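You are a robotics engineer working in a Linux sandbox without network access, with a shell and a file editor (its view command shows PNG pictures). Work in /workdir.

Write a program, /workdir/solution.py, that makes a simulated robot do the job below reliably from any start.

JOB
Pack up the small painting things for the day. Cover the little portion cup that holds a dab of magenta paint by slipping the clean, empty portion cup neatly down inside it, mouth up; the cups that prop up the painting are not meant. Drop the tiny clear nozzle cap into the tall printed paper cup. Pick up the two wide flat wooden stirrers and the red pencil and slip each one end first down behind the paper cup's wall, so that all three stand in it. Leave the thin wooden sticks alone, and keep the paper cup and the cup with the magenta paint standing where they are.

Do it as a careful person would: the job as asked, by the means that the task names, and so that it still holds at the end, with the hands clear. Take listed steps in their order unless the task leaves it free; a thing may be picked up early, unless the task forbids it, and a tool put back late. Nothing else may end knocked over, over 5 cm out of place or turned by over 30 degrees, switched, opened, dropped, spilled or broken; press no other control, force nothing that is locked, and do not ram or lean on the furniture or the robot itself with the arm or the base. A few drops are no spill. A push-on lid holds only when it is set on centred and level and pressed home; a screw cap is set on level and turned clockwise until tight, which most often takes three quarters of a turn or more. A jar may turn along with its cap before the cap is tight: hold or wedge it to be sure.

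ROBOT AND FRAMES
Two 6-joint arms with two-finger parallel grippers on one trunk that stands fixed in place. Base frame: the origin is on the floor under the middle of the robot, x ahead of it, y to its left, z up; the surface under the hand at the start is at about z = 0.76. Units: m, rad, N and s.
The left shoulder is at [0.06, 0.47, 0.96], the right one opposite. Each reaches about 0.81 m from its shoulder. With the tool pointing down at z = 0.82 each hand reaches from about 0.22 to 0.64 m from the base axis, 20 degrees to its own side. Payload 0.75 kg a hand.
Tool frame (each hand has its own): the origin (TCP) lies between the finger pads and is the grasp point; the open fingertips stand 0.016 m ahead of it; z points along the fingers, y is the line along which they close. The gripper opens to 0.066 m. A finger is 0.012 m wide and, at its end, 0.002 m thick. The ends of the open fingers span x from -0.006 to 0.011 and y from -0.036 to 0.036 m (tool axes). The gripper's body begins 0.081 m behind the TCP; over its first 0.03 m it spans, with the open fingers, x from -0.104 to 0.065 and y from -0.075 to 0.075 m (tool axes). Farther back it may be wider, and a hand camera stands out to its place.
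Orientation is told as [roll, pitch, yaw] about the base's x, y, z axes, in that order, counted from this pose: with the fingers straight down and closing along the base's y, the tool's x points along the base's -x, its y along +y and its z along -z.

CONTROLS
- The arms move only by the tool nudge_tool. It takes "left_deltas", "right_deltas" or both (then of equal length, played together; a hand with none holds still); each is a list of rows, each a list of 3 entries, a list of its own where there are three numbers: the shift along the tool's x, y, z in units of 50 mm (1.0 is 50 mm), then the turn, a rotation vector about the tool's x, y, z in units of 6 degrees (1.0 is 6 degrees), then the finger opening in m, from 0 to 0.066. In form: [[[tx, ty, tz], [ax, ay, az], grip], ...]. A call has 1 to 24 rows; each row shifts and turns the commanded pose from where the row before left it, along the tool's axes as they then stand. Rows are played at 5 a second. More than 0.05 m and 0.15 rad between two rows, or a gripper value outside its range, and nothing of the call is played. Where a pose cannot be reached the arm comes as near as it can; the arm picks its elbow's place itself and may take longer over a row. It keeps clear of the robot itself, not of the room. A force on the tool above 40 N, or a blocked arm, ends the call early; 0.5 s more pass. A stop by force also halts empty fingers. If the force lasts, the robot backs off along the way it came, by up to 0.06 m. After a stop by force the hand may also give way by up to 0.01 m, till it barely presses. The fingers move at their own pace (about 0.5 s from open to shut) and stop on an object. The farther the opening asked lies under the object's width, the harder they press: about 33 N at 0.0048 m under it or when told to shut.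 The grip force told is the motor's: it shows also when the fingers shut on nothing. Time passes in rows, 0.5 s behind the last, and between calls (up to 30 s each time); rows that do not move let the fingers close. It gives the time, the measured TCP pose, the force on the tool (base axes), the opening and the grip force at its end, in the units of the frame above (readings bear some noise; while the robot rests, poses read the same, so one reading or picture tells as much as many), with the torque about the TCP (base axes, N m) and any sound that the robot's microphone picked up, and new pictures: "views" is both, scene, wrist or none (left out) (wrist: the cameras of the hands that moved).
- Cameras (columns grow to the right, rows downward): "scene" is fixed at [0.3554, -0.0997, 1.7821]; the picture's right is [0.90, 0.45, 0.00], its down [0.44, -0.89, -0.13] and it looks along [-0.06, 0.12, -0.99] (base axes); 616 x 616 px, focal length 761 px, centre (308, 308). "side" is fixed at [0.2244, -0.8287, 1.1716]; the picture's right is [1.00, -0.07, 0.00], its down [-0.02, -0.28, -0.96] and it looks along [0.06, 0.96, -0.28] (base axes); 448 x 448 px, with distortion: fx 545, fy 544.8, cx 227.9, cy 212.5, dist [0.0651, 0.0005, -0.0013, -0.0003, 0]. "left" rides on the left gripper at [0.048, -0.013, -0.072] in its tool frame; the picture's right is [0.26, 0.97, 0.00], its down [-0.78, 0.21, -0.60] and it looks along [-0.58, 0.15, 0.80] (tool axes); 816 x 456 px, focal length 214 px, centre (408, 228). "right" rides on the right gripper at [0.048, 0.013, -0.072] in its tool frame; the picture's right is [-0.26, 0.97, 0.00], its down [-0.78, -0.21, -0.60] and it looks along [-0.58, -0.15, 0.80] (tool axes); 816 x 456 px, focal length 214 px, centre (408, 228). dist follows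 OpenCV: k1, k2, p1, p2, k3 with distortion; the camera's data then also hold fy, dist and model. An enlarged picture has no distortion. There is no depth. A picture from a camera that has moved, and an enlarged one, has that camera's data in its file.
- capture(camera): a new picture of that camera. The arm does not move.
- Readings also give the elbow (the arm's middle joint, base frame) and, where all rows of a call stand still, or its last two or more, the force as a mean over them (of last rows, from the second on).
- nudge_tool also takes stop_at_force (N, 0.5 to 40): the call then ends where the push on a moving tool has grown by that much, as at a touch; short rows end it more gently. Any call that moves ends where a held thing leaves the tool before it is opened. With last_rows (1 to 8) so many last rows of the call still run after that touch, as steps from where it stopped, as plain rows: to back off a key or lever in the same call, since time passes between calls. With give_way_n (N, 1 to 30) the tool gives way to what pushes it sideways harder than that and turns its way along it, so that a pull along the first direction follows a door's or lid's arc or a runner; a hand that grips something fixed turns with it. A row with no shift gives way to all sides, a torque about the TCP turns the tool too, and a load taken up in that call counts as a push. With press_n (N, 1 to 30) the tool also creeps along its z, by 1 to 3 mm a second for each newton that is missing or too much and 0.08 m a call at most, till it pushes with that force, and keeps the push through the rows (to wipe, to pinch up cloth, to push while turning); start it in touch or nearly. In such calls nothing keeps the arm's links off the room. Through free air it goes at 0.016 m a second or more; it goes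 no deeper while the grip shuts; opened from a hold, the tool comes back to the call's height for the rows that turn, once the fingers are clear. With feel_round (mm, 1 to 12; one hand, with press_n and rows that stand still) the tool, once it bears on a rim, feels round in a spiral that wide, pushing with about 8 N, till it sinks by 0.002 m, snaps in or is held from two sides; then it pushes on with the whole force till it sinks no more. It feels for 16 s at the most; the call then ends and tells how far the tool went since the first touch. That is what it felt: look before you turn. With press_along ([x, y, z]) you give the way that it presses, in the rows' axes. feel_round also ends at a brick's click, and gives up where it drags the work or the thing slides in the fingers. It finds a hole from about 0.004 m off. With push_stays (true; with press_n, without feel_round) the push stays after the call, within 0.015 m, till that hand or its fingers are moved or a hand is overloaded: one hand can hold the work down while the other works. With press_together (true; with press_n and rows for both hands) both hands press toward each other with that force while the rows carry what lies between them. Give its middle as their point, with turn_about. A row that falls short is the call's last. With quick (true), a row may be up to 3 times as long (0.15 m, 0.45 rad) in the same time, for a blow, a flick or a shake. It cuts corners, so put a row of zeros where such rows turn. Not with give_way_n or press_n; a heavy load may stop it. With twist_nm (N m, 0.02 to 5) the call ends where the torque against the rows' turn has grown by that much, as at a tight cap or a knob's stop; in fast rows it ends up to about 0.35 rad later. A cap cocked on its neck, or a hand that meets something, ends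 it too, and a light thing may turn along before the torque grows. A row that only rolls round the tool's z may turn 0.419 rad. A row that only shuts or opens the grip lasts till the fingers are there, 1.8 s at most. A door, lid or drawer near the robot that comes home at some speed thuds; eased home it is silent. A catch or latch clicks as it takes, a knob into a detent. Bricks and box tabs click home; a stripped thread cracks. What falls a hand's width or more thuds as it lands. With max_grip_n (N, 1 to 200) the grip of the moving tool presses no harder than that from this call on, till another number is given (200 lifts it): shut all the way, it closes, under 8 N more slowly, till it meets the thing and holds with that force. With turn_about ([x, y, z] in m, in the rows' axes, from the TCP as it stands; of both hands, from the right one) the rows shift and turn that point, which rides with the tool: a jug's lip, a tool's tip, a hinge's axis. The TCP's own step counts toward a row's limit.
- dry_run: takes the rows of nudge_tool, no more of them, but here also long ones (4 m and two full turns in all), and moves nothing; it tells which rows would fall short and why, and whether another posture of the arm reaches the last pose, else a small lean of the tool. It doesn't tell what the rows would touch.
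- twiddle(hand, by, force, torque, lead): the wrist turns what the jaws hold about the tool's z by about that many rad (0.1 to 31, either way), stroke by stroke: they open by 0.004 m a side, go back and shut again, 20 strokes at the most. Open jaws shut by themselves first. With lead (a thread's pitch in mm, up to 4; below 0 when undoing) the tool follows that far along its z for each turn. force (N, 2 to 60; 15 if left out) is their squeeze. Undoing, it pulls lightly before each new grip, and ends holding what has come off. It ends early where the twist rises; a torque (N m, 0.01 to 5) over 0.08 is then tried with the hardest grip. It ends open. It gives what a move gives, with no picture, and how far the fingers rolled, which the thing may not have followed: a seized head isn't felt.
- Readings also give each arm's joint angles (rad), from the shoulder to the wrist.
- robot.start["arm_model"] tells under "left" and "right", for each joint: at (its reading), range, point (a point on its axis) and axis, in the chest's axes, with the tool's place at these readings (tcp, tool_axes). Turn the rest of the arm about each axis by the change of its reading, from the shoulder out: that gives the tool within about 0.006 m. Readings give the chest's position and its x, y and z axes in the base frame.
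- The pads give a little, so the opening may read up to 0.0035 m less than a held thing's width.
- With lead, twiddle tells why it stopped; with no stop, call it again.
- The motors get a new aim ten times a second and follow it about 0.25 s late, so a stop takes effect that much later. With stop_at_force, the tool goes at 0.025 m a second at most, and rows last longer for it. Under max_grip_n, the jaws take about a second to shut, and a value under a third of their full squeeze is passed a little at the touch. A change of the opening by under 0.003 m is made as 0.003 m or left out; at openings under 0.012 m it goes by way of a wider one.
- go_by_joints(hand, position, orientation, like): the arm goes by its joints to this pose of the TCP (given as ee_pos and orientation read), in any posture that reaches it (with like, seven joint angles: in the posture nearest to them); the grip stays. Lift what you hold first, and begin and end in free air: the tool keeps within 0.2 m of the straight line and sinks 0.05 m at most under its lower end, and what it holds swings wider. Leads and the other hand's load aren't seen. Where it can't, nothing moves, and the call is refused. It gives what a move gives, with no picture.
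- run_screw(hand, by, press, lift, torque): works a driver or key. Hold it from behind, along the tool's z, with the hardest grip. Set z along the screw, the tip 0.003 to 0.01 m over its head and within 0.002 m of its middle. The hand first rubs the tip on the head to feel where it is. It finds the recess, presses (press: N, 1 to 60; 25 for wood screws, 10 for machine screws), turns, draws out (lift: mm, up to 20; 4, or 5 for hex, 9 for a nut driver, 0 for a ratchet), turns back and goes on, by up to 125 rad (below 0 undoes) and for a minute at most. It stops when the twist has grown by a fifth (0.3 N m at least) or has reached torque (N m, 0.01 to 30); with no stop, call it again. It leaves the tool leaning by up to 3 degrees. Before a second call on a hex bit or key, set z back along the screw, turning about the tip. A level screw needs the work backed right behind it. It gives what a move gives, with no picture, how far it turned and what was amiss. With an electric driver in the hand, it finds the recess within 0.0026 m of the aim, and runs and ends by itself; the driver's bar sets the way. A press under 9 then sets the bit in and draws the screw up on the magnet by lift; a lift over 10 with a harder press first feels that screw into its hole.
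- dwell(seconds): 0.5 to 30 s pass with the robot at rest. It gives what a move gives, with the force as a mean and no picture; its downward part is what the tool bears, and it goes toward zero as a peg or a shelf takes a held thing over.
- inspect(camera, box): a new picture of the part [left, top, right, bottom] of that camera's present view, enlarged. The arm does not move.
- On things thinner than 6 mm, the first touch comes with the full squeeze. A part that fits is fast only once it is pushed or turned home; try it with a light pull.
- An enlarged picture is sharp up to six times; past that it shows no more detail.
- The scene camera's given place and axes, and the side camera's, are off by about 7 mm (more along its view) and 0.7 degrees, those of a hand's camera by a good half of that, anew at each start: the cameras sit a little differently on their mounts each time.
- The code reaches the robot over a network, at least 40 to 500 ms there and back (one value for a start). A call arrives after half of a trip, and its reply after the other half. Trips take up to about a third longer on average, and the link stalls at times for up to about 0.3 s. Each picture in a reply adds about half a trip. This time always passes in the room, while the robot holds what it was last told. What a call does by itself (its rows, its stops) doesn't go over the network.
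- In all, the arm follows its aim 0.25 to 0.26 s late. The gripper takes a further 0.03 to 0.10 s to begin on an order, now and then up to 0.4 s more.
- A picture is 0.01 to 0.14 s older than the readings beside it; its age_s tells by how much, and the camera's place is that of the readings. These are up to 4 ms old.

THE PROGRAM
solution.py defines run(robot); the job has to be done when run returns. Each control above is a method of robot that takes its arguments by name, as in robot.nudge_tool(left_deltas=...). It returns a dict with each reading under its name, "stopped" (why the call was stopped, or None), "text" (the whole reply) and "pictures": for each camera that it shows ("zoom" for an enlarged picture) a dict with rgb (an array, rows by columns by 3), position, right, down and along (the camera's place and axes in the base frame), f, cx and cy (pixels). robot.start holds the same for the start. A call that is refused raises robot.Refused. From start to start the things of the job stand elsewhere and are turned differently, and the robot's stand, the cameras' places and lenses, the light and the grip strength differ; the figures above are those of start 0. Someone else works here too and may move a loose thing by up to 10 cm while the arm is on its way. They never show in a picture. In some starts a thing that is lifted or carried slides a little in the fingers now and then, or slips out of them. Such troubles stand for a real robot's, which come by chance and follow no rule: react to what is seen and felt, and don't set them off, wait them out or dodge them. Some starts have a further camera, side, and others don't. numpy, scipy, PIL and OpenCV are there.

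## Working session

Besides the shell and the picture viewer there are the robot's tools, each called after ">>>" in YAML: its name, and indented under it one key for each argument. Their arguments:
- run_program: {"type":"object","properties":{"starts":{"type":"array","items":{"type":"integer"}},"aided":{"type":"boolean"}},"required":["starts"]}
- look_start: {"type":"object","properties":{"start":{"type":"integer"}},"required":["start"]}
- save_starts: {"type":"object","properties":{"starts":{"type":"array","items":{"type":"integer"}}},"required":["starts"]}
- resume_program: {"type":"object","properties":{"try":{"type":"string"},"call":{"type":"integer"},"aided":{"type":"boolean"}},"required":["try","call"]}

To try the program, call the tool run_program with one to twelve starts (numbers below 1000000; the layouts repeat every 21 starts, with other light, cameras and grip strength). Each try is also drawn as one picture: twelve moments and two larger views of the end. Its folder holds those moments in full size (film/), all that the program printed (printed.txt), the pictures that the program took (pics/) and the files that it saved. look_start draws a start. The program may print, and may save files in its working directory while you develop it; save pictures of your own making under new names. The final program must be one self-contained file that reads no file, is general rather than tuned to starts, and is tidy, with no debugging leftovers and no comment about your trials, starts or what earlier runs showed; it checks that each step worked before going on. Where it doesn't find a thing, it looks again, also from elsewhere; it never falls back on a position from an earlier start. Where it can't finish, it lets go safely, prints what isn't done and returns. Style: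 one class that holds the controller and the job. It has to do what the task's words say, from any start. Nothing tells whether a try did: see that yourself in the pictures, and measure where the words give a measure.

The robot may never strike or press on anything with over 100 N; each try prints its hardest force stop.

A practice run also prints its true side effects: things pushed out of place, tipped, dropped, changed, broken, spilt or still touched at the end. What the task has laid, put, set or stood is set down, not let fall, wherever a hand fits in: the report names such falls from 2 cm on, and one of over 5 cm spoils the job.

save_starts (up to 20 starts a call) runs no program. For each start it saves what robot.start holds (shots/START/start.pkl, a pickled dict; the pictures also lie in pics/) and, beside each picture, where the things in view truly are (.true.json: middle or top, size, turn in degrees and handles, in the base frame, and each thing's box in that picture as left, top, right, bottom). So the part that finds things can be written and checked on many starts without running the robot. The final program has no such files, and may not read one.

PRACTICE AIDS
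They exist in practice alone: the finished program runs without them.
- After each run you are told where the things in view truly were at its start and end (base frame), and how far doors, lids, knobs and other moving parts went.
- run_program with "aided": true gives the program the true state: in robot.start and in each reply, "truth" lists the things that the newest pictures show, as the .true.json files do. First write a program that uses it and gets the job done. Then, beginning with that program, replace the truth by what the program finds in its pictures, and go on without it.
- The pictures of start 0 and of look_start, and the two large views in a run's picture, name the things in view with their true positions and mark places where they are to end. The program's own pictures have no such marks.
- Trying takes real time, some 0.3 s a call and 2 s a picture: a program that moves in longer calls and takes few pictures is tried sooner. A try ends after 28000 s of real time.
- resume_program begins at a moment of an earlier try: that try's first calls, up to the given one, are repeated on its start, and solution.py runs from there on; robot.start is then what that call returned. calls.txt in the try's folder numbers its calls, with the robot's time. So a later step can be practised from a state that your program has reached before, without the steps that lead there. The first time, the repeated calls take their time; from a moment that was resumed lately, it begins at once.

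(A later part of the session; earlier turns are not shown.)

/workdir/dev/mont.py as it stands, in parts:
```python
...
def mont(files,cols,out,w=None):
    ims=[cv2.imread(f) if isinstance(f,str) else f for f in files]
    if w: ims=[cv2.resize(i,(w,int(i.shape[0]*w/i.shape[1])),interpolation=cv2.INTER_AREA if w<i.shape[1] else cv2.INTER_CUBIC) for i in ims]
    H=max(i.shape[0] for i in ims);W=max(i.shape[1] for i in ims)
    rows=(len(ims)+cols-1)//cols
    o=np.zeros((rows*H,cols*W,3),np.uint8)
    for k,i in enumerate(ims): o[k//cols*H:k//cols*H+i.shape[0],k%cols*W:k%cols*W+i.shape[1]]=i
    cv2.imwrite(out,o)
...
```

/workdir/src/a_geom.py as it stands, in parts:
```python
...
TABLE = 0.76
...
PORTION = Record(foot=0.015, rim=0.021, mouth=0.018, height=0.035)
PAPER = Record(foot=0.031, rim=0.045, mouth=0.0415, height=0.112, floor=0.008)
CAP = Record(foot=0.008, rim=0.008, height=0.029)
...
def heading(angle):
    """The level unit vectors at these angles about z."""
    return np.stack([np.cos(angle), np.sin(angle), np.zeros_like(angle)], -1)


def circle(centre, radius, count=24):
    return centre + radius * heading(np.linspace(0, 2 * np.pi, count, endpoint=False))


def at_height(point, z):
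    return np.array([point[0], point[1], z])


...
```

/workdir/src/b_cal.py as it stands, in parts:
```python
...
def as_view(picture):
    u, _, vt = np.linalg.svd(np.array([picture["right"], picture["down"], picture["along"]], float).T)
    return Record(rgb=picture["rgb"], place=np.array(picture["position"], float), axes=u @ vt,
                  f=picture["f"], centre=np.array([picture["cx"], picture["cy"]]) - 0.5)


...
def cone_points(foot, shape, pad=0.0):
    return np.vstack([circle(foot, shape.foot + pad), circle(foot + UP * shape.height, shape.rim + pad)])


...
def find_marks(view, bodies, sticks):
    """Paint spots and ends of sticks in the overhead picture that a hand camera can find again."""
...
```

```bash
cd /workdir; cat src/b_cal.py
```

```text
# ---------------------------------------------------------------------------- pictures

def as_view(picture):
    u, _, vt = np.linalg.svd(np.array([picture["right"], picture["down"], picture["along"]], float).T)
    return Record(rgb=picture["rgb"], place=np.array(picture["position"], float), axes=u @ vt,
                  f=picture["f"], centre=np.array([picture["cx"], picture["cy"]]) - 0.5)


def placed(view, place, axes):
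    return Record(**{**vars(view), "place": place, "axes": axes})


def shifted(view, error):
    return placed(view, view.place + error[:3], rot(error[3:]) @ view.axes)


def project(view, points):
    local = (points - view.place) @ view.axes
    return view.centre + view.f * local[..., :2] / np.maximum(local[..., 2:], 1e-4)


def rays(view, pixels):
    local = (np.asarray(pixels, float) - view.centre) / view.f
    return np.concatenate([local, np.ones_like(local[..., :1])], -1) @ view.axes.T


def cast(view, pixels, z):
    """The points at height z that these pixels show."""
    ray = rays(view, pixels)
    return view.place + ray * ((z - view.place[2]) / np.minimum(ray[..., 2], -1e-6))[..., None]


def in_picture(view, pixels, border=0):
    size = np.array(view.rgb.shape[1::-1])
    return ((pixels >= border) & (pixels <= size - 1 - border)).all(-1)


def sample(view, image, points):
    """The image's values at a two-dimensional array of points, and which of them it shows."""
    pixels = np.clip(project(view, points), -1e4, 1e4).astype(np.float32)
    values = cv2.remap(image, pixels[..., 0], pixels[..., 1], cv2.INTER_LINEAR,
                       borderMode=cv2.BORDER_REPLICATE)
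    return values, in_picture(view, pixels)


def blur(image, sigma):
    return cv2.GaussianBlur(image, (0, 0), sigma)


def grow(mask, size):
    return cv2.dilate(mask.astype(np.uint8), np.ones((2 * size + 1,) * 2, np.uint8)) > 0


def brightness(view):
    """The brightest channel, as a share of the table's."""
    value = blur(view.rgb.max(2).astype(np.float32), 0.7)
    return value / np.percentile(value, 80)


def dark_parts(view):
    """Mask of the large dark areas: the robot, the floor and the painting on its tray."""
    _, labels, stats, _ = cv2.connectedComponentsWithStats((brightness(view) < 0.5).astype(np.uint8))
    large = (stats[:, cv2.CC_STAT_AREA] > 1500)[labels] & (labels > 0)
    return ~grow(~grow(large, 9), 6)


def hull_mask(view, bodies):
    """Mask of what these convex bodies, each given by points, cover in the picture."""
    mask = np.zeros(view.rgb.shape[:2], np.uint8)
    for points in bodies:
        ahead = points[(points - view.place) @ view.axes[:, 2] > 0.01]
        if len(ahead) > 2:
            pixels = np.clip(project(view, ahead), -8000, 8000).astype(np.int32)
            cv2.fillConvexPoly(mask, cv2.convexHull(pixels), 1)
    return mask > 0


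def cone_points(foot, shape, pad=0.0):
    return np.vstack([circle(foot, shape.foot + pad), circle(foot + UP * shape.height, shape.rim + pad)])


# ---------------------------------------------------------------------------- calibration

CHART_STEP, PATCH = 0.0015, 9
CHART = np.stack(np.meshgrid(np.arange(0.15, 0.75, CHART_STEP), np.arange(-0.46, 0.46, CHART_STEP),
                             [TABLE], indexing="ij"), -1)[:, :, 0]


def chart_point(cells):
    return CHART[0, 0] + CHART_STEP * np.concatenate([cells, np.zeros_like(cells[..., :1])], -1)


def table_pattern(view, hidden):
    """The table's fine pattern as seen from straight above, and where the picture shows it."""
    rgb, seen = sample(view, view.rgb.astype(np.float32), CHART)
    seen &= sample(view, hidden.astype(np.float32), CHART)[0] == 0
    log = np.log(rgb + 10)
    log = np.dstack([0.5 * log.mean(2), log[..., 0] - log[..., 1], log[..., 2] - log[..., 1]])
    weight = seen.astype(np.float32)
    fine, coarse = (blur(log * weight[..., None], sigma) / (blur(weight, sigma)[..., None] + 1e-4)
                    for sigma in (1.2, 5))
    return (fine - coarse) * weight[..., None], seen


def find_marks(view, bodies, sticks):
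    """Paint spots and ends of sticks in the overhead picture that a hand camera can find again."""
    pattern, seen = table_pattern(view, dark_parts(view) | hull_mask(view, bodies))
    gx, gy = cv2.Sobel(pattern, -1, 1, 0) / 8, cv2.Sobel(pattern, -1, 0, 1) / 8
    xx, xy, yy = (blur(m.sum(2), 3) for m in (gx * gx, gx * gy, gy * gy))
    strength = np.sqrt(np.maximum((xx + yy) / 2 - np.hypot((xx - yy) / 2, xy), 0))
    inner = ndimage.minimum_filter(seen, 2 * PATCH + 3, mode="constant")
    cells = np.argwhere((strength == ndimage.maximum_filter(strength, 15)) & inner & (strength > 0.002))
    busy = np.linalg.norm(pattern, axis=2)
    marks = []
    for i, j in cells[np.argsort(-strength[tuple(cells.T)])]:
        ring = np.round(circle(np.array([i, j, 0]), PATCH + 1)[:, :2]).astype(int)
        if np.median(busy[tuple(ring.T)]) > 0.25 * busy[i - 3:i + 4, j - 3:j + 4].max():
            continue
        point, z = CHART[i, j], TABLE
        for stick in sticks:
            if segment_distance(point, *stick.ends) < 0.02:
                z = stick.ends[:, 2].mean()
        marks.append(Record(cell=np.array([i, j]), pixel=project(view, point), z=z,
                            patch=pattern[i - PATCH:i + PATCH + 1, j - PATCH:j + PATCH + 1]))
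    return marks[:70]


def segment_distance(points, a, b):
    along = np.clip((points - a) @ (b - a) / ((b - a) @ (b - a)), 0, 1)
    return np.linalg.norm(points - a - along[..., None] * (b - a), axis=-1)


def likeness(view, hidden, marks, reach):
    """For each mark, how well the picture matches it at shifts of up to reach cells."""
    pattern, seen = table_pattern(view, hidden)
    side = 2 * PATCH + 1
    pattern = np.pad(pattern, ((reach + PATCH,) * 2,) * 2 + ((0, 0),))
    energy = cv2.boxFilter((pattern ** 2).sum(2), -1, (side, side), normalize=False)[PATCH:-PATCH, PATCH:-PATCH]
    whole = np.pad(cv2.blur(seen.astype(np.float32), (side - 4, side - 4)) > 0.97, reach)
    scores = []
    for mark in marks:
        i, j = mark.cell
        window = np.s_[i:i + 2 * reach + 1, j:j + 2 * reach + 1]
        area = pattern[i:i + 2 * reach + side, j:j + 2 * reach + side]
        own = (mark.patch ** 2).sum()
        theirs = np.maximum(energy[window], 0.2 * own)
        score = cv2.matchTemplate(area, mark.patch, cv2.TM_CCORR) / np.sqrt(own * theirs)
        scores.append(score * np.sqrt(np.minimum(1, 5 * own / theirs)) * whole[window])
    return np.array(scores)


def summit(score):
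    """Where a score peaks, to a fraction of a cell; None if that is at its border."""
    i, j = np.unravel_index(score.argmax(), score.shape)
    s = score[max(i - 1, 0):i + 2, max(j - 1, 0):j + 2]
    if s.shape != (3, 3) or s.min() <= 0:
        return None
    cross = (s[2, 2] + s[0, 0] - s[2, 0] - s[0, 2]) / 4
    bend = np.array([[s[2, 1] + s[0, 1] - 2 * s[1, 1], cross], [cross, s[1, 2] + s[1, 0] - 2 * s[1, 1]]])
    if np.linalg.det(bend) <= 0:
        return None
    slope = np.array([s[2, 1] - s[0, 1], s[1, 2] - s[1, 0]]) / 2
    return np.array([i, j]) - np.clip(np.linalg.solve(bend, slope), -1, 1)


def match_marks(view, hidden, marks, reach):
    """The marks that the picture shows near their expected places, and their pixels in it."""
    found, pixels = [], []
    for mark, score in zip(marks, likeness(view, hidden, marks, reach)):
        top = summit(score)
        if top is not None and score.max() > 0.7:
            found.append(mark)
            pixels.append(project(view, chart_point(mark.cell + top - reach)))
    return found, np.array(pixels).reshape(-1, 2)


def align_roughly(view, hidden, marks):
    """The view, turned and shifted so that it fits the marks; it may be many degrees off."""
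    reach = 55
    scores = np.maximum(likeness(view, hidden, marks, reach) - 0.4, 0) ** 2
    scores = ndimage.uniform_filter(ndimage.maximum_filter(scores, (1, 11, 11)), (1, 5, 5))
    points = chart_point(np.array([mark.cell for mark in marks], float))
    turns = rot(np.radians(list(product(np.arange(-12, 12.1, 1.2), repeat=3))))
    ray = (points - view.place) @ turns
    seen_at = view.place + ray * (TABLE - view.place[2]) / np.minimum(ray[..., 2:], -1e-3)
    cells = np.clip(np.round((seen_at - points)[..., :2] / CHART_STEP), -reach, reach).astype(int)
    votes = scores[np.arange(len(marks)), cells[..., 0] + reach, cells[..., 1] + reach]
    view = placed(view, view.place, turns[(votes * (abs(cells) < reach).all(-1)).sum(1).argmax()] @ view.axes)
    for reach in (12, 7):
        found, pixels = match_marks(view, hidden, marks, reach)
        if len(found) < 4:
            break
        points = chart_point(np.array([mark.cell for mark in found], float))
        fit = least_squares(lambda e: np.r_[(project(shifted(view, e), points) - pixels).ravel(), e * 50],
                            np.zeros(6), loss="cauchy", f_scale=2, x_scale=0.01)
        view = shifted(view, fit.x)
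    return view


def tip_in_camera(arm, view, width):
    """The middle between the open fingertips in the camera's frame, from their inner corners."""
    corners = TIP + np.array([[TIP_HALF_WIDTH, -width / 2, 0], [TIP_HALF_WIDTH, width / 2, 0]])
    local = (corners - TIP) @ arm.camera_axes
    dark = cv2.morphologyEx((brightness(view) < 0.52).astype(np.uint8), cv2.MORPH_OPEN, np.ones((3, 3)))
    _, labels = cv2.connectedComponents(dark)
    found = []
    for side, corner in zip((-1, 1), local):
        def pixel(offset):
            point = arm.tip_in_camera + corner + np.array(offset) @ arm.camera_axes
            return view.centre + view.f * point[:2] / point[2]
        expected = pixel([0, 0, 0])
        u, v = np.clip(pixel([-0.003, side * 0.009, -0.022]), 0, np.array(dark.shape[::-1]) - 1).astype(int)
        finger = np.argwhere((labels == labels[v, u]) & (dark > 0))[:, ::-1]
        finger = finger[np.linalg.norm(finger - expected, axis=1) < 0.15 * view.f]
        if len(finger) < 100:
            return None
        outward = unit(pixel([0.001, -side * 0.001, 0]) - expected)
        found.append(finger[np.argsort(finger @ outward)[-3:]].mean(0) + outward)

    def misses(tip):
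        points = tip + local
        return (view.centre + view.f * points[:, :2] / points[:, 2:] - found).ravel()
    fit = least_squares(misses, arm.tip_in_camera, x_scale=0.001)
    return fit.x if abs(fit.fun).max() < 0.012 * view.f else None


def adjust(arms, scene, sightings, start):
    """Errors of the overhead camera and of both arms that best explain all sightings of marks.

    Also returns each sighting's misses, in units of what is to be expected.
    """
    doubt = np.r_[SCENE_DOUBT, ARM_DOUBT, ARM_DOUBT]
    groups = []
    for k, arm in enumerate(arms):
        own = [s for s in sightings if s.arm is arm]
        if own:
            which = np.concatenate([np.full(len(s.z), i) for i, s in enumerate(own)])
            groups.append((arm, slice(6 + 18 * k, 24 + 18 * k), np.array([s.q for s in own]), which,
                           *(np.concatenate([getattr(s, key) for s in own])
                             for key in ("overhead", "z", "seen", "doubt"))))

    def misses(x):
        error, out = x * doubt, []
        for arm, part, q, which, overhead, z, seen, spread in groups:
            places, axes = camera_pose(arm, q, error[part])
            points = cast(shifted(scene, error[:6]), overhead, z)
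            local = np.einsum("ki,kij->kj", points - places[which], axes[which])
            out.append((local[:, :2] / np.maximum(local[:, 2:], 0.01) - seen) / spread[:, None])
        return np.vstack(out)

    def softened(x, width):
        miss = misses(x)
        size = np.maximum((miss ** 2).sum(1, keepdims=True) / width ** 2, 1e-9)
        return np.r_[(miss * np.sqrt(np.log1p(size) / size)).ravel(), x]
    x = start / doubt
    for width in (8.0, 2.0):
        x = least_squares(softened, x, args=(width,), ftol=1e-4, max_nfev=30).x
    return x * doubt, np.linalg.norm(misses(x), axis=1)


def sighting(arm, q, view, marks, pixels):
    depth = (chart_point(np.array([m.cell for m in marks], float)) - view.place) @ view.axes[:, 2]
    return Record(arm=arm, q=q, overhead=np.array([m.pixel for m in marks]), z=np.array([m.z for m in marks]),
                  seen=(pixels - view.centre) / view.f, doubt=np.hypot(0.002, 0.0005 / np.maximum(depth, 0.03)))
```

```bash
cd /workdir; cat dev/kin0.py; cat dev/t5.py; cat dev/mont.py; cat dev/e4.py
```

```text
import numpy as np, pickle
from scipy.spatial.transform import Rotation as Rot
np.set_printoptions(precision=4,suppress=True,linewidth=200)
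DOWN=np.diag([-1.,1,-1])
def rot(v): return Rot.from_rotvec(v).as_matrix()
def unrot(R): return Rot.from_matrix(R).as_rotvec()
def rpy(r,p,y): return Rot.from_euler('xyz',[r,p,y]).as_matrix()@DOWN
UP=np.array([0.05955,0,0.3]); FORE=0.3; HAND=0.2
def fk(S,q):
    R=rot([0,0,q[0]])@rot([0,q[1],0]); p=S+R@UP
    R=R@rot([0,q[2],0]); p=p+R[:,2]*FORE
    R=R@Rot.from_euler('ZYZ',q[3:]).as_matrix()
    return p+HAND*R[:,2],R
def ik(S,p,R):
    w=p-HAND*R[:,2]-S; a=np.linalg.norm(UP); off=np.arctan2(UP[0],UP[2]); d=np.linalg.norm(w)
    bend=np.arccos(np.clip((d*d-a*a-FORE**2)/(2*a*FORE),-1,1))
    q1=np.arctan2(w[1],w[0]); q2=np.arctan2(np.hypot(w[0],w[1]),w[2])-np.arctan2(FORE*np.sin(bend),a+FORE*np.cos(bend))-off; q3=bend+off
    M=(rot([0,0,q1])@rot([0,q2+q3,0])).T@R
    return np.r_[q1,q2,q3,Rot.from_matrix(M).as_euler('ZYZ')]
class Dev:
    def __init__(s,robot):
        s.robot=robot; s.last=robot.start; s.log=[]; s.out=open('out.txt','w')
        s.S={'left':np.array([0.06,0.47,0.96]),'right':np.array([0.06,-0.47,0.96])}
        s.qc={h:s.q(h) for h in s.S}; s.grip={h:0.066 for h in s.S}
        s.rec('start',robot.start)
    def pr(s,*a): print(*a,file=s.out,flush=True)
    def rec(s,tag,r):
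        s.log.append((tag,{h:s.qc[h].copy() for h in s.S},r))
        if 'left_ee_pos' in r: s.last=r
        return r
    def pose(s,h): return np.array(s.last[h+'_ee_pos']),rpy(*s.last[h+'_orientation'])
    def q(s,h): return ik(s.S[h],*s.pose(h))
    def play(s,h,qs,tag='',**kw):
        p0,R0=fk(s.S[h],s.qc[h]); rows=[]
        for q in qs:
            p,R=fk(s.S[h],q); rows.append([list(R0.T@(p-p0)/0.05),list(unrot(R0.T@R)/np.radians(6)),s.grip[h]]); p0,R0=p,R
        s.qc[h]=qs[-1]
        return s.rec(tag,s.robot.nudge_tool(**{h+'_deltas':rows},**kw))
    def jump(s,h,p,R,tag='jump'):
        s.qc[h]=ik(s.S[h],np.array(p),R)
        r=s.rec(tag,s.robot.go_by_joints(hand=h,position=list(p),orientation=list(Rot.from_matrix(R@DOWN).as_euler('xyz'))))
        s.pr(tag,r['time_s'],(s.qc[h]-s.q(h))*1e3,r['stopped'],r['text'].split('\n')[-1])
    LAG=np.array([3.5,14,5,4,4,7])*1e-3
    def servo(s,h,p,R,n=4,tag='servo'):
        p=np.array(p); qt=ik(s.S[h],p,R); o=[]
        for it in range(n):
            q=s.q(h); e=qt-q; lag=s.qc[h]-q
            need=np.abs(e)>np.array([0.8,1,1.5,3,2.5,4])*1e-3
            lag=np.where(need,np.where(e>0,np.maximum(lag,s.LAG),np.minimum(lag,-s.LAG)),lag)
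            if it==0: lag=np.clip(lag,-s.LAG*1.2,s.LAG*1.2)
            qn=np.where(need,qt+lag,q+lag); m=max(1,int(np.ceil(np.abs(qn-s.qc[h]).max()/0.04)))
            s.play(h,[s.qc[h]+(qn-s.qc[h])*(k+1)/m for k in range(m)]+[qn]*2,tag)
            o.append(str(np.round((s.pose(h)[0]-p)*1e3,1)))
        s.pr(tag,' '.join(o),np.round((s.qc[h]-s.q(h))*1e3))
    def cap(s,c,tag=''): return s.rec(tag,s.robot.capture(camera=c))
    def zoom(s,c,box,tag=''): return s.rec(tag,s.robot.inspect(camera=c,box=[int(b) for b in box]))
    def save(s): pickle.dump(s.log,open('log.pkl','wb'))
import sys,pickle,time
exec(open('/workdir/src/a_geom.py').read()+open('/workdir/src/b_cal.py').read())
np.set_printoptions(precision=2,suppress=True,linewidth=200)
def rp(r,h): return np.array(r[h+'_ee_pos']),Rotation.from_euler('xyz',r[h+'_orientation']).as_matrix()@DOWN
for s in map(int,sys.argv[1:]):
    L=pickle.load(open(f'/workdir/runs/004_start{s}/log.pkl','rb')); st=L[0][2]
    r=[r for t,c,r in L if t=='scene'][0]; sc=as_view(r['pictures']['scene']); T=r['truth']
    arms=[]
    for h in('left','right'):
        p,R=rp(st,h); v=as_view(st['pictures'][h]); ca=R.T@v.axes
        arms.append(Record(name=h,shoulder=np.array([0.06,0.47 if h=='left' else -0.47,0.96]),camera_axes=ca,tip_in_camera=(p+R@TIP-v.place)@v.axes,error=np.zeros(18)))
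    z=[as_view(r['pictures']['zoom']) for t,c,r in L if t=='gripzoom']
    for a,v in zip(arms,z[1::2]):
        t=tip_in_camera(a,v,0.066); t2=tip_in_camera(a,as_view(st['pictures'][a.name]),0.066)
        print(a.name,'cam shift (tool)',-a.camera_axes@(t-a.tip_in_camera)*1e3, None if t2 is None else (t2-t)*1e3); a.tip_in_camera=t
    sh={'paper cup':PAPER,'clean portion cup':PORTION,'nozzle cap':CAP}
    bodies=[cone_points(at_height(t['centre'],TABLE),sh[t['name']],0.02) for t in T if t['name'] in sh]
    sticks=[Record(ends=np.array(t['centre'])+np.array([[-1],[1]])*heading(np.radians(t['yaw']))*t['size'][0]/2) for t in T if t['name'] in('pencil','wide stirrer')]
    marks=find_marks(sc,bodies,sticks); print('marks',len(marks))
    shots=[]
    for a in arms:
        for t,c,r in L:
            if t=='cal' and a.name in r['pictures']:
                q=inverse(a.shoulder,*rp(r,a.name)); v=as_view(r['pictures'][a.name])
                shots.append((a,q,v,dark_parts(v)))
    first=[k for k in range(len(shots)) if k%22 in(0,2,3,6,7)]
    err=np.zeros(42); S=[]; t0=time.time()
    for k in first:
        a,q,v,d=shots[k]; v=placed(v,*camera_pose(a,q,a.error)); hid=d|hull_mask(v,bodies)
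        v=align_roughly(v,hid,marks); m,px=match_marks(v,hid,marks,4); print(len(m),end=' ')
        if len(m)>=5: S.append(sighting(a,q,v,m,px))
    err,ms=adjust(arms,sc,S,err); print('|',np.median(ms),(ms<3).mean(),time.time()-t0)
    res=[]
    for sel in(first,range(len(shots))):
        sc2=shifted(sc,err[:6]); marks=find_marks(sc2,bodies,sticks); S=[]
        for k in sel:
            a,q,v,d=shots[k]; a.error=err[6:24] if a is arms[0] else err[24:]
            v=placed(v,*camera_pose(a,q,a.error)); m,px=match_marks(v,d|hull_mask(v,bodies),marks,6)
            if m: S.append(sighting(a,q,v,m,px))
        t0=time.time(); err,ms=adjust(arms,sc,S,err); print(len(ms),'median',np.median(ms).round(2),(ms<3).mean().round(2),round(time.time()-t0,2),'scene',err[:6]*1e3)
        res.append([true_pose(a,q,err[6:24] if a is arms[0] else err[24:]) for a,q,v,d in shots])
    for e in(err[6:24],err[24:]): print('  off',np.degrees(e[:6]),'flex',np.degrees(e[6:9]),'base',e[9:12]*1e3,'tool',e[12:15]*1e3,'cam',np.degrees(e[15:]))
    print('  5 vs all: mm',np.sqrt(np.mean([(a[0]-b[0])**2 for a,b in zip(*res)],0))*1e3,'deg',np.degrees(np.sqrt(np.mean([unrot(a[1]@b[1].T)**2 for a,b in zip(*res)],0))))
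import sys,cv2,numpy as np
def mont(files,cols,out,w=None):
    ims=[cv2.imread(f) if isinstance(f,str) else f for f in files]
    if w: ims=[cv2.resize(i,(w,int(i.shape[0]*w/i.shape[1])),interpolation=cv2.INTER_AREA if w<i.shape[1] else cv2.INTER_CUBIC) for i in ims]
    H=max(i.shape[0] for i in ims);W=max(i.shape[1] for i in ims)
    rows=(len(ims)+cols-1)//cols
    o=np.zeros((rows*H,cols*W,3),np.uint8)
    for k,i in enumerate(ims): o[k//cols*H:k//cols*H+i.shape[0],k%cols*W:k%cols*W+i.shape[1]]=i
    cv2.imwrite(out,o)
if __name__=='__main__':
    mont(sys.argv[3:],int(sys.argv[1]),'/workdir/dev/v.png',int(sys.argv[2]) or None)
def run(robot):
    d=Dev(robot); rng=np.random.default_rng(0)
    try:
        d.jump('left',[0.25,0.42,1.05],rpy(0,0,0)); d.jump('right',[0.25,-0.42,1.05],rpy(0,0,0))
        for h,sg in(('left',1),('right',-1)):
          for P,yaw,t in(([0.30,0.30,0.86],0,0),([0.40,0.27,0.88],0.8,0),([0.47,0.03,0.97],-0.8,0.4),([0.36,0.02,0.96],0.5,0),([0.45,-0.02,0.99],-0.8,0.8)):
            P=np.array(P)*[1,sg,1]; R=rpy(0,0,yaw*sg)@rot([0,-t,0])
            d.jump(h,P,R); q0=ik(d.S[h],P,R); q0[1]-=0.025
            for k in range(3):
                s=rng.choice([-1,1],6); s[1]=1 if k%2 else -1
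                for sgn in(1,-1):
                    q=q0+sgn*s*np.array([12,35,22,12,18,18])*1e-3
                    d.play(h,[(q+d.qc[h])/2,q,q],'big')
                    q=q+sgn*s*0.004
                    d.play(h,[q]*3,'small')
          d.jump(h,[0.25,sg*0.42,1.05],rpy(0,0,0))
    finally: d.save()
```

View /workdir/start0/pics/000_scene.png

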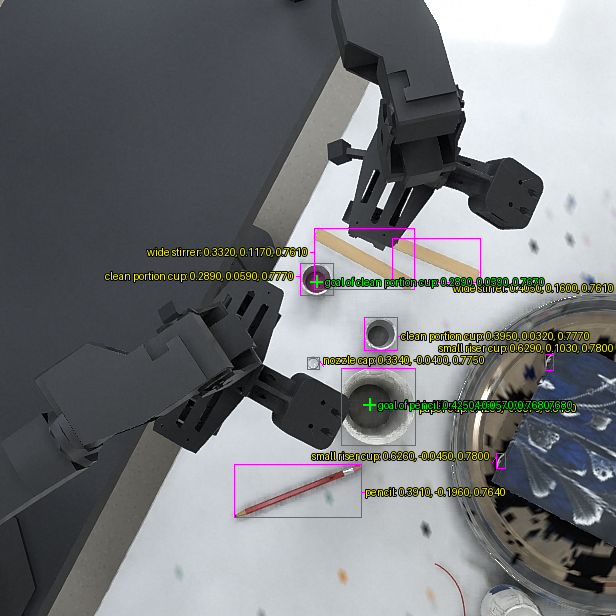

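```bash
cd /workdir; cat > dev/t6.py <<'E'
import sys,pickle,numpy as np,cv2
sys.path.insert(0,'/workdir/dev'); from mont import mont
ims=[]
for s in (0,3,4,14):
    L=pickle.load(open(f'/workdir/runs/004_start{s}/log.pkl','rb'))
    o=[r['pictures']['zoom']['rgb'][...,::-1] for t,c,r in L if t=='obj']; print(len(o)); ims+=o[:4]
mont(ims,4,'/workdir/dev/v.png',330)
E
python3 dev/t6.py; cat shots/0/pics/*scene*.true.json | head -c 1500
```

```text
4
4
4
4
{"time_s": 0.0, "things": [{"name": "clean portion cup", "centre": [0.395, 0.032, 0.777], "size": [0.042, 0.04, 0.035], "yaw": 85.0, "tilt": 0, "foot_top_z": [0.76, 0.795], "box": [364, 317, 397, 350]}, {"name": "clean portion cup", "centre": [0.289, 0.059, 0.777], "size": [0.042, 0.04, 0.035], "yaw": -141.0, "tilt": 0, "foot_top_z": [0.76, 0.795], "box": [300, 263, 333, 295]}, {"name": "nozzle cap", "centre": [0.334, -0.04, 0.775], "size": [0.016, 0.015, 0.029], "yaw": 0.0, "tilt": 0, "foot_top_z": [0.76, 0.789], "box": [307, 357, 319, 369]}, {"name": "paper cup", "centre": [0.425, -0.057, 0.816], "size": [0.09, 0.088, 0.112], "yaw": 87.0, "tilt": 0, "foot_top_z": [0.76, 0.872], "box": [341, 368, 415, 445]}, {"name": "wide stirrer", "centre": [0.405, 0.16, 0.761], "size": [0.15, 0.018, 0.002], "yaw": -177.0, "tilt": 0, "foot_top_z": [0.76, 0.762], "box": [392, 238, 480, 282]}, {"name": "wide stirrer", "centre": [0.332, 0.117, 0.761], "size": [0.15, 0.018, 0.002], "yaw": -3.0, "tilt": 0, "foot_top_z": [0.76, 0.762], "box": [314, 228, 414, 289]}, {"name": "pencil", "centre": [0.391, -0.196, 0.764], "size": [0.172, 0.008, 0.008], "yaw": -132.0, "tilt": 0, "foot_top_z": [0.76, 0.768], "box": [234, 464, 361, 517]}, {"name": "small riser cup", "centre": [0.629, 0.103, 0.78], "size": [0.042, 0.04, 0.035], "yaw": -90.0, "tilt":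 180, "foot_top_z": [0.762, 0.797], "box": [545, 354, 553, 370]}, {"name": "small riser cup", "centre": [0.626, -0.045, 0.78], "size": [0.042, 0.04, 0.035], "
```

View /workdir/dev/v.png

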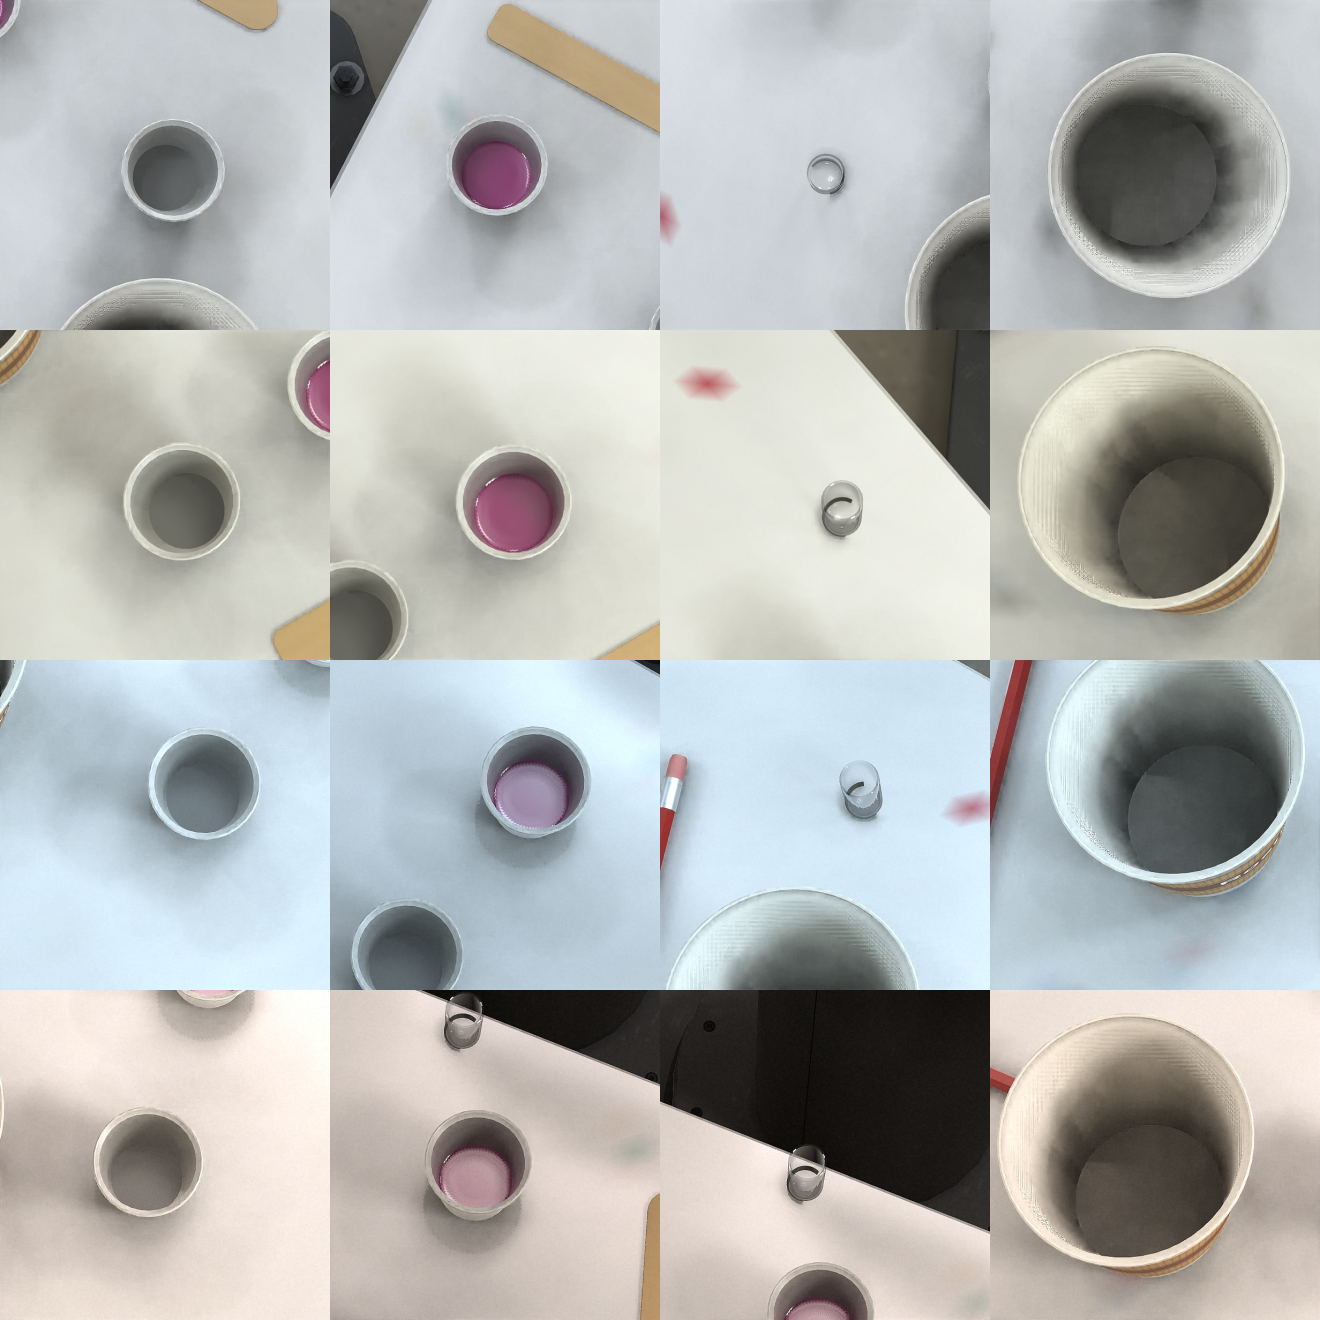

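```bash
cd /workdir; cat > dev/t7.py <<'E'
import sys,pickle,time
sys.path.insert(0,'/workdir/dev'); from mont import mont
exec(open('/workdir/src/a_geom.py').read()+open('/workdir/src/b_cal.py').read())
ims=[]
for s in (0,3,4,14):
    L=pickle.load(open(f'/workdir/runs/004_start{s}/log.pkl','rb'))
    r=[r for t,c,r in L if t=='scene'][0]; sc=as_view(r['pictures']['scene']); T=r['truth']
    z=[r['pictures']['zoom'] for t,c,r in L if t=='obj'][0]; print(z['along'],r['pictures']['scene']['along'],z['f'],z['cx'],z['cy'])
    sh={'paper cup':PAPER,'clean portion cup':PORTION,'nozzle cap':CAP}
    bodies=[cone_points(at_height(t['centre'],TABLE),sh[t['name']],0.02) for t in T if t['name'] in sh]
    sticks=[Record(ends=np.array(t['centre'])+np.array([[-1],[1]])*heading(np.radians(t['yaw']))*t['size'][0]/2) for t in T if t['name'] in('pencil','wide stirrer')]
    marks=find_marks(sc,bodies,sticks); im=sc.rgb[...,::-1].copy()
    for m in marks: cv2.circle(im,tuple(int(round(x)) for x in m.pixel),9,(0,160,0),1)
    ims.append(im)
mont(ims,2,'/workdir/dev/v.png')
E
python3 dev/t7.py
```

```text
[-0.0586  0.1176 -0.9913] [-0.0586  0.1176 -0.9913] 4508.4 -106.6 165.8
[-0.1599 -0.1933 -0.968 ] [-0.1599 -0.1933 -0.968 ] 5012.2 627.8 -408.7
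[-0.2649 -0.159  -0.9511] [-0.2649 -0.159  -0.9511] 4711.9 248.8 -408.7
[-0.3237 -0.1368 -0.9362] [-0.3237 -0.1368 -0.9362] 4654.6 219.2 -473.8
```

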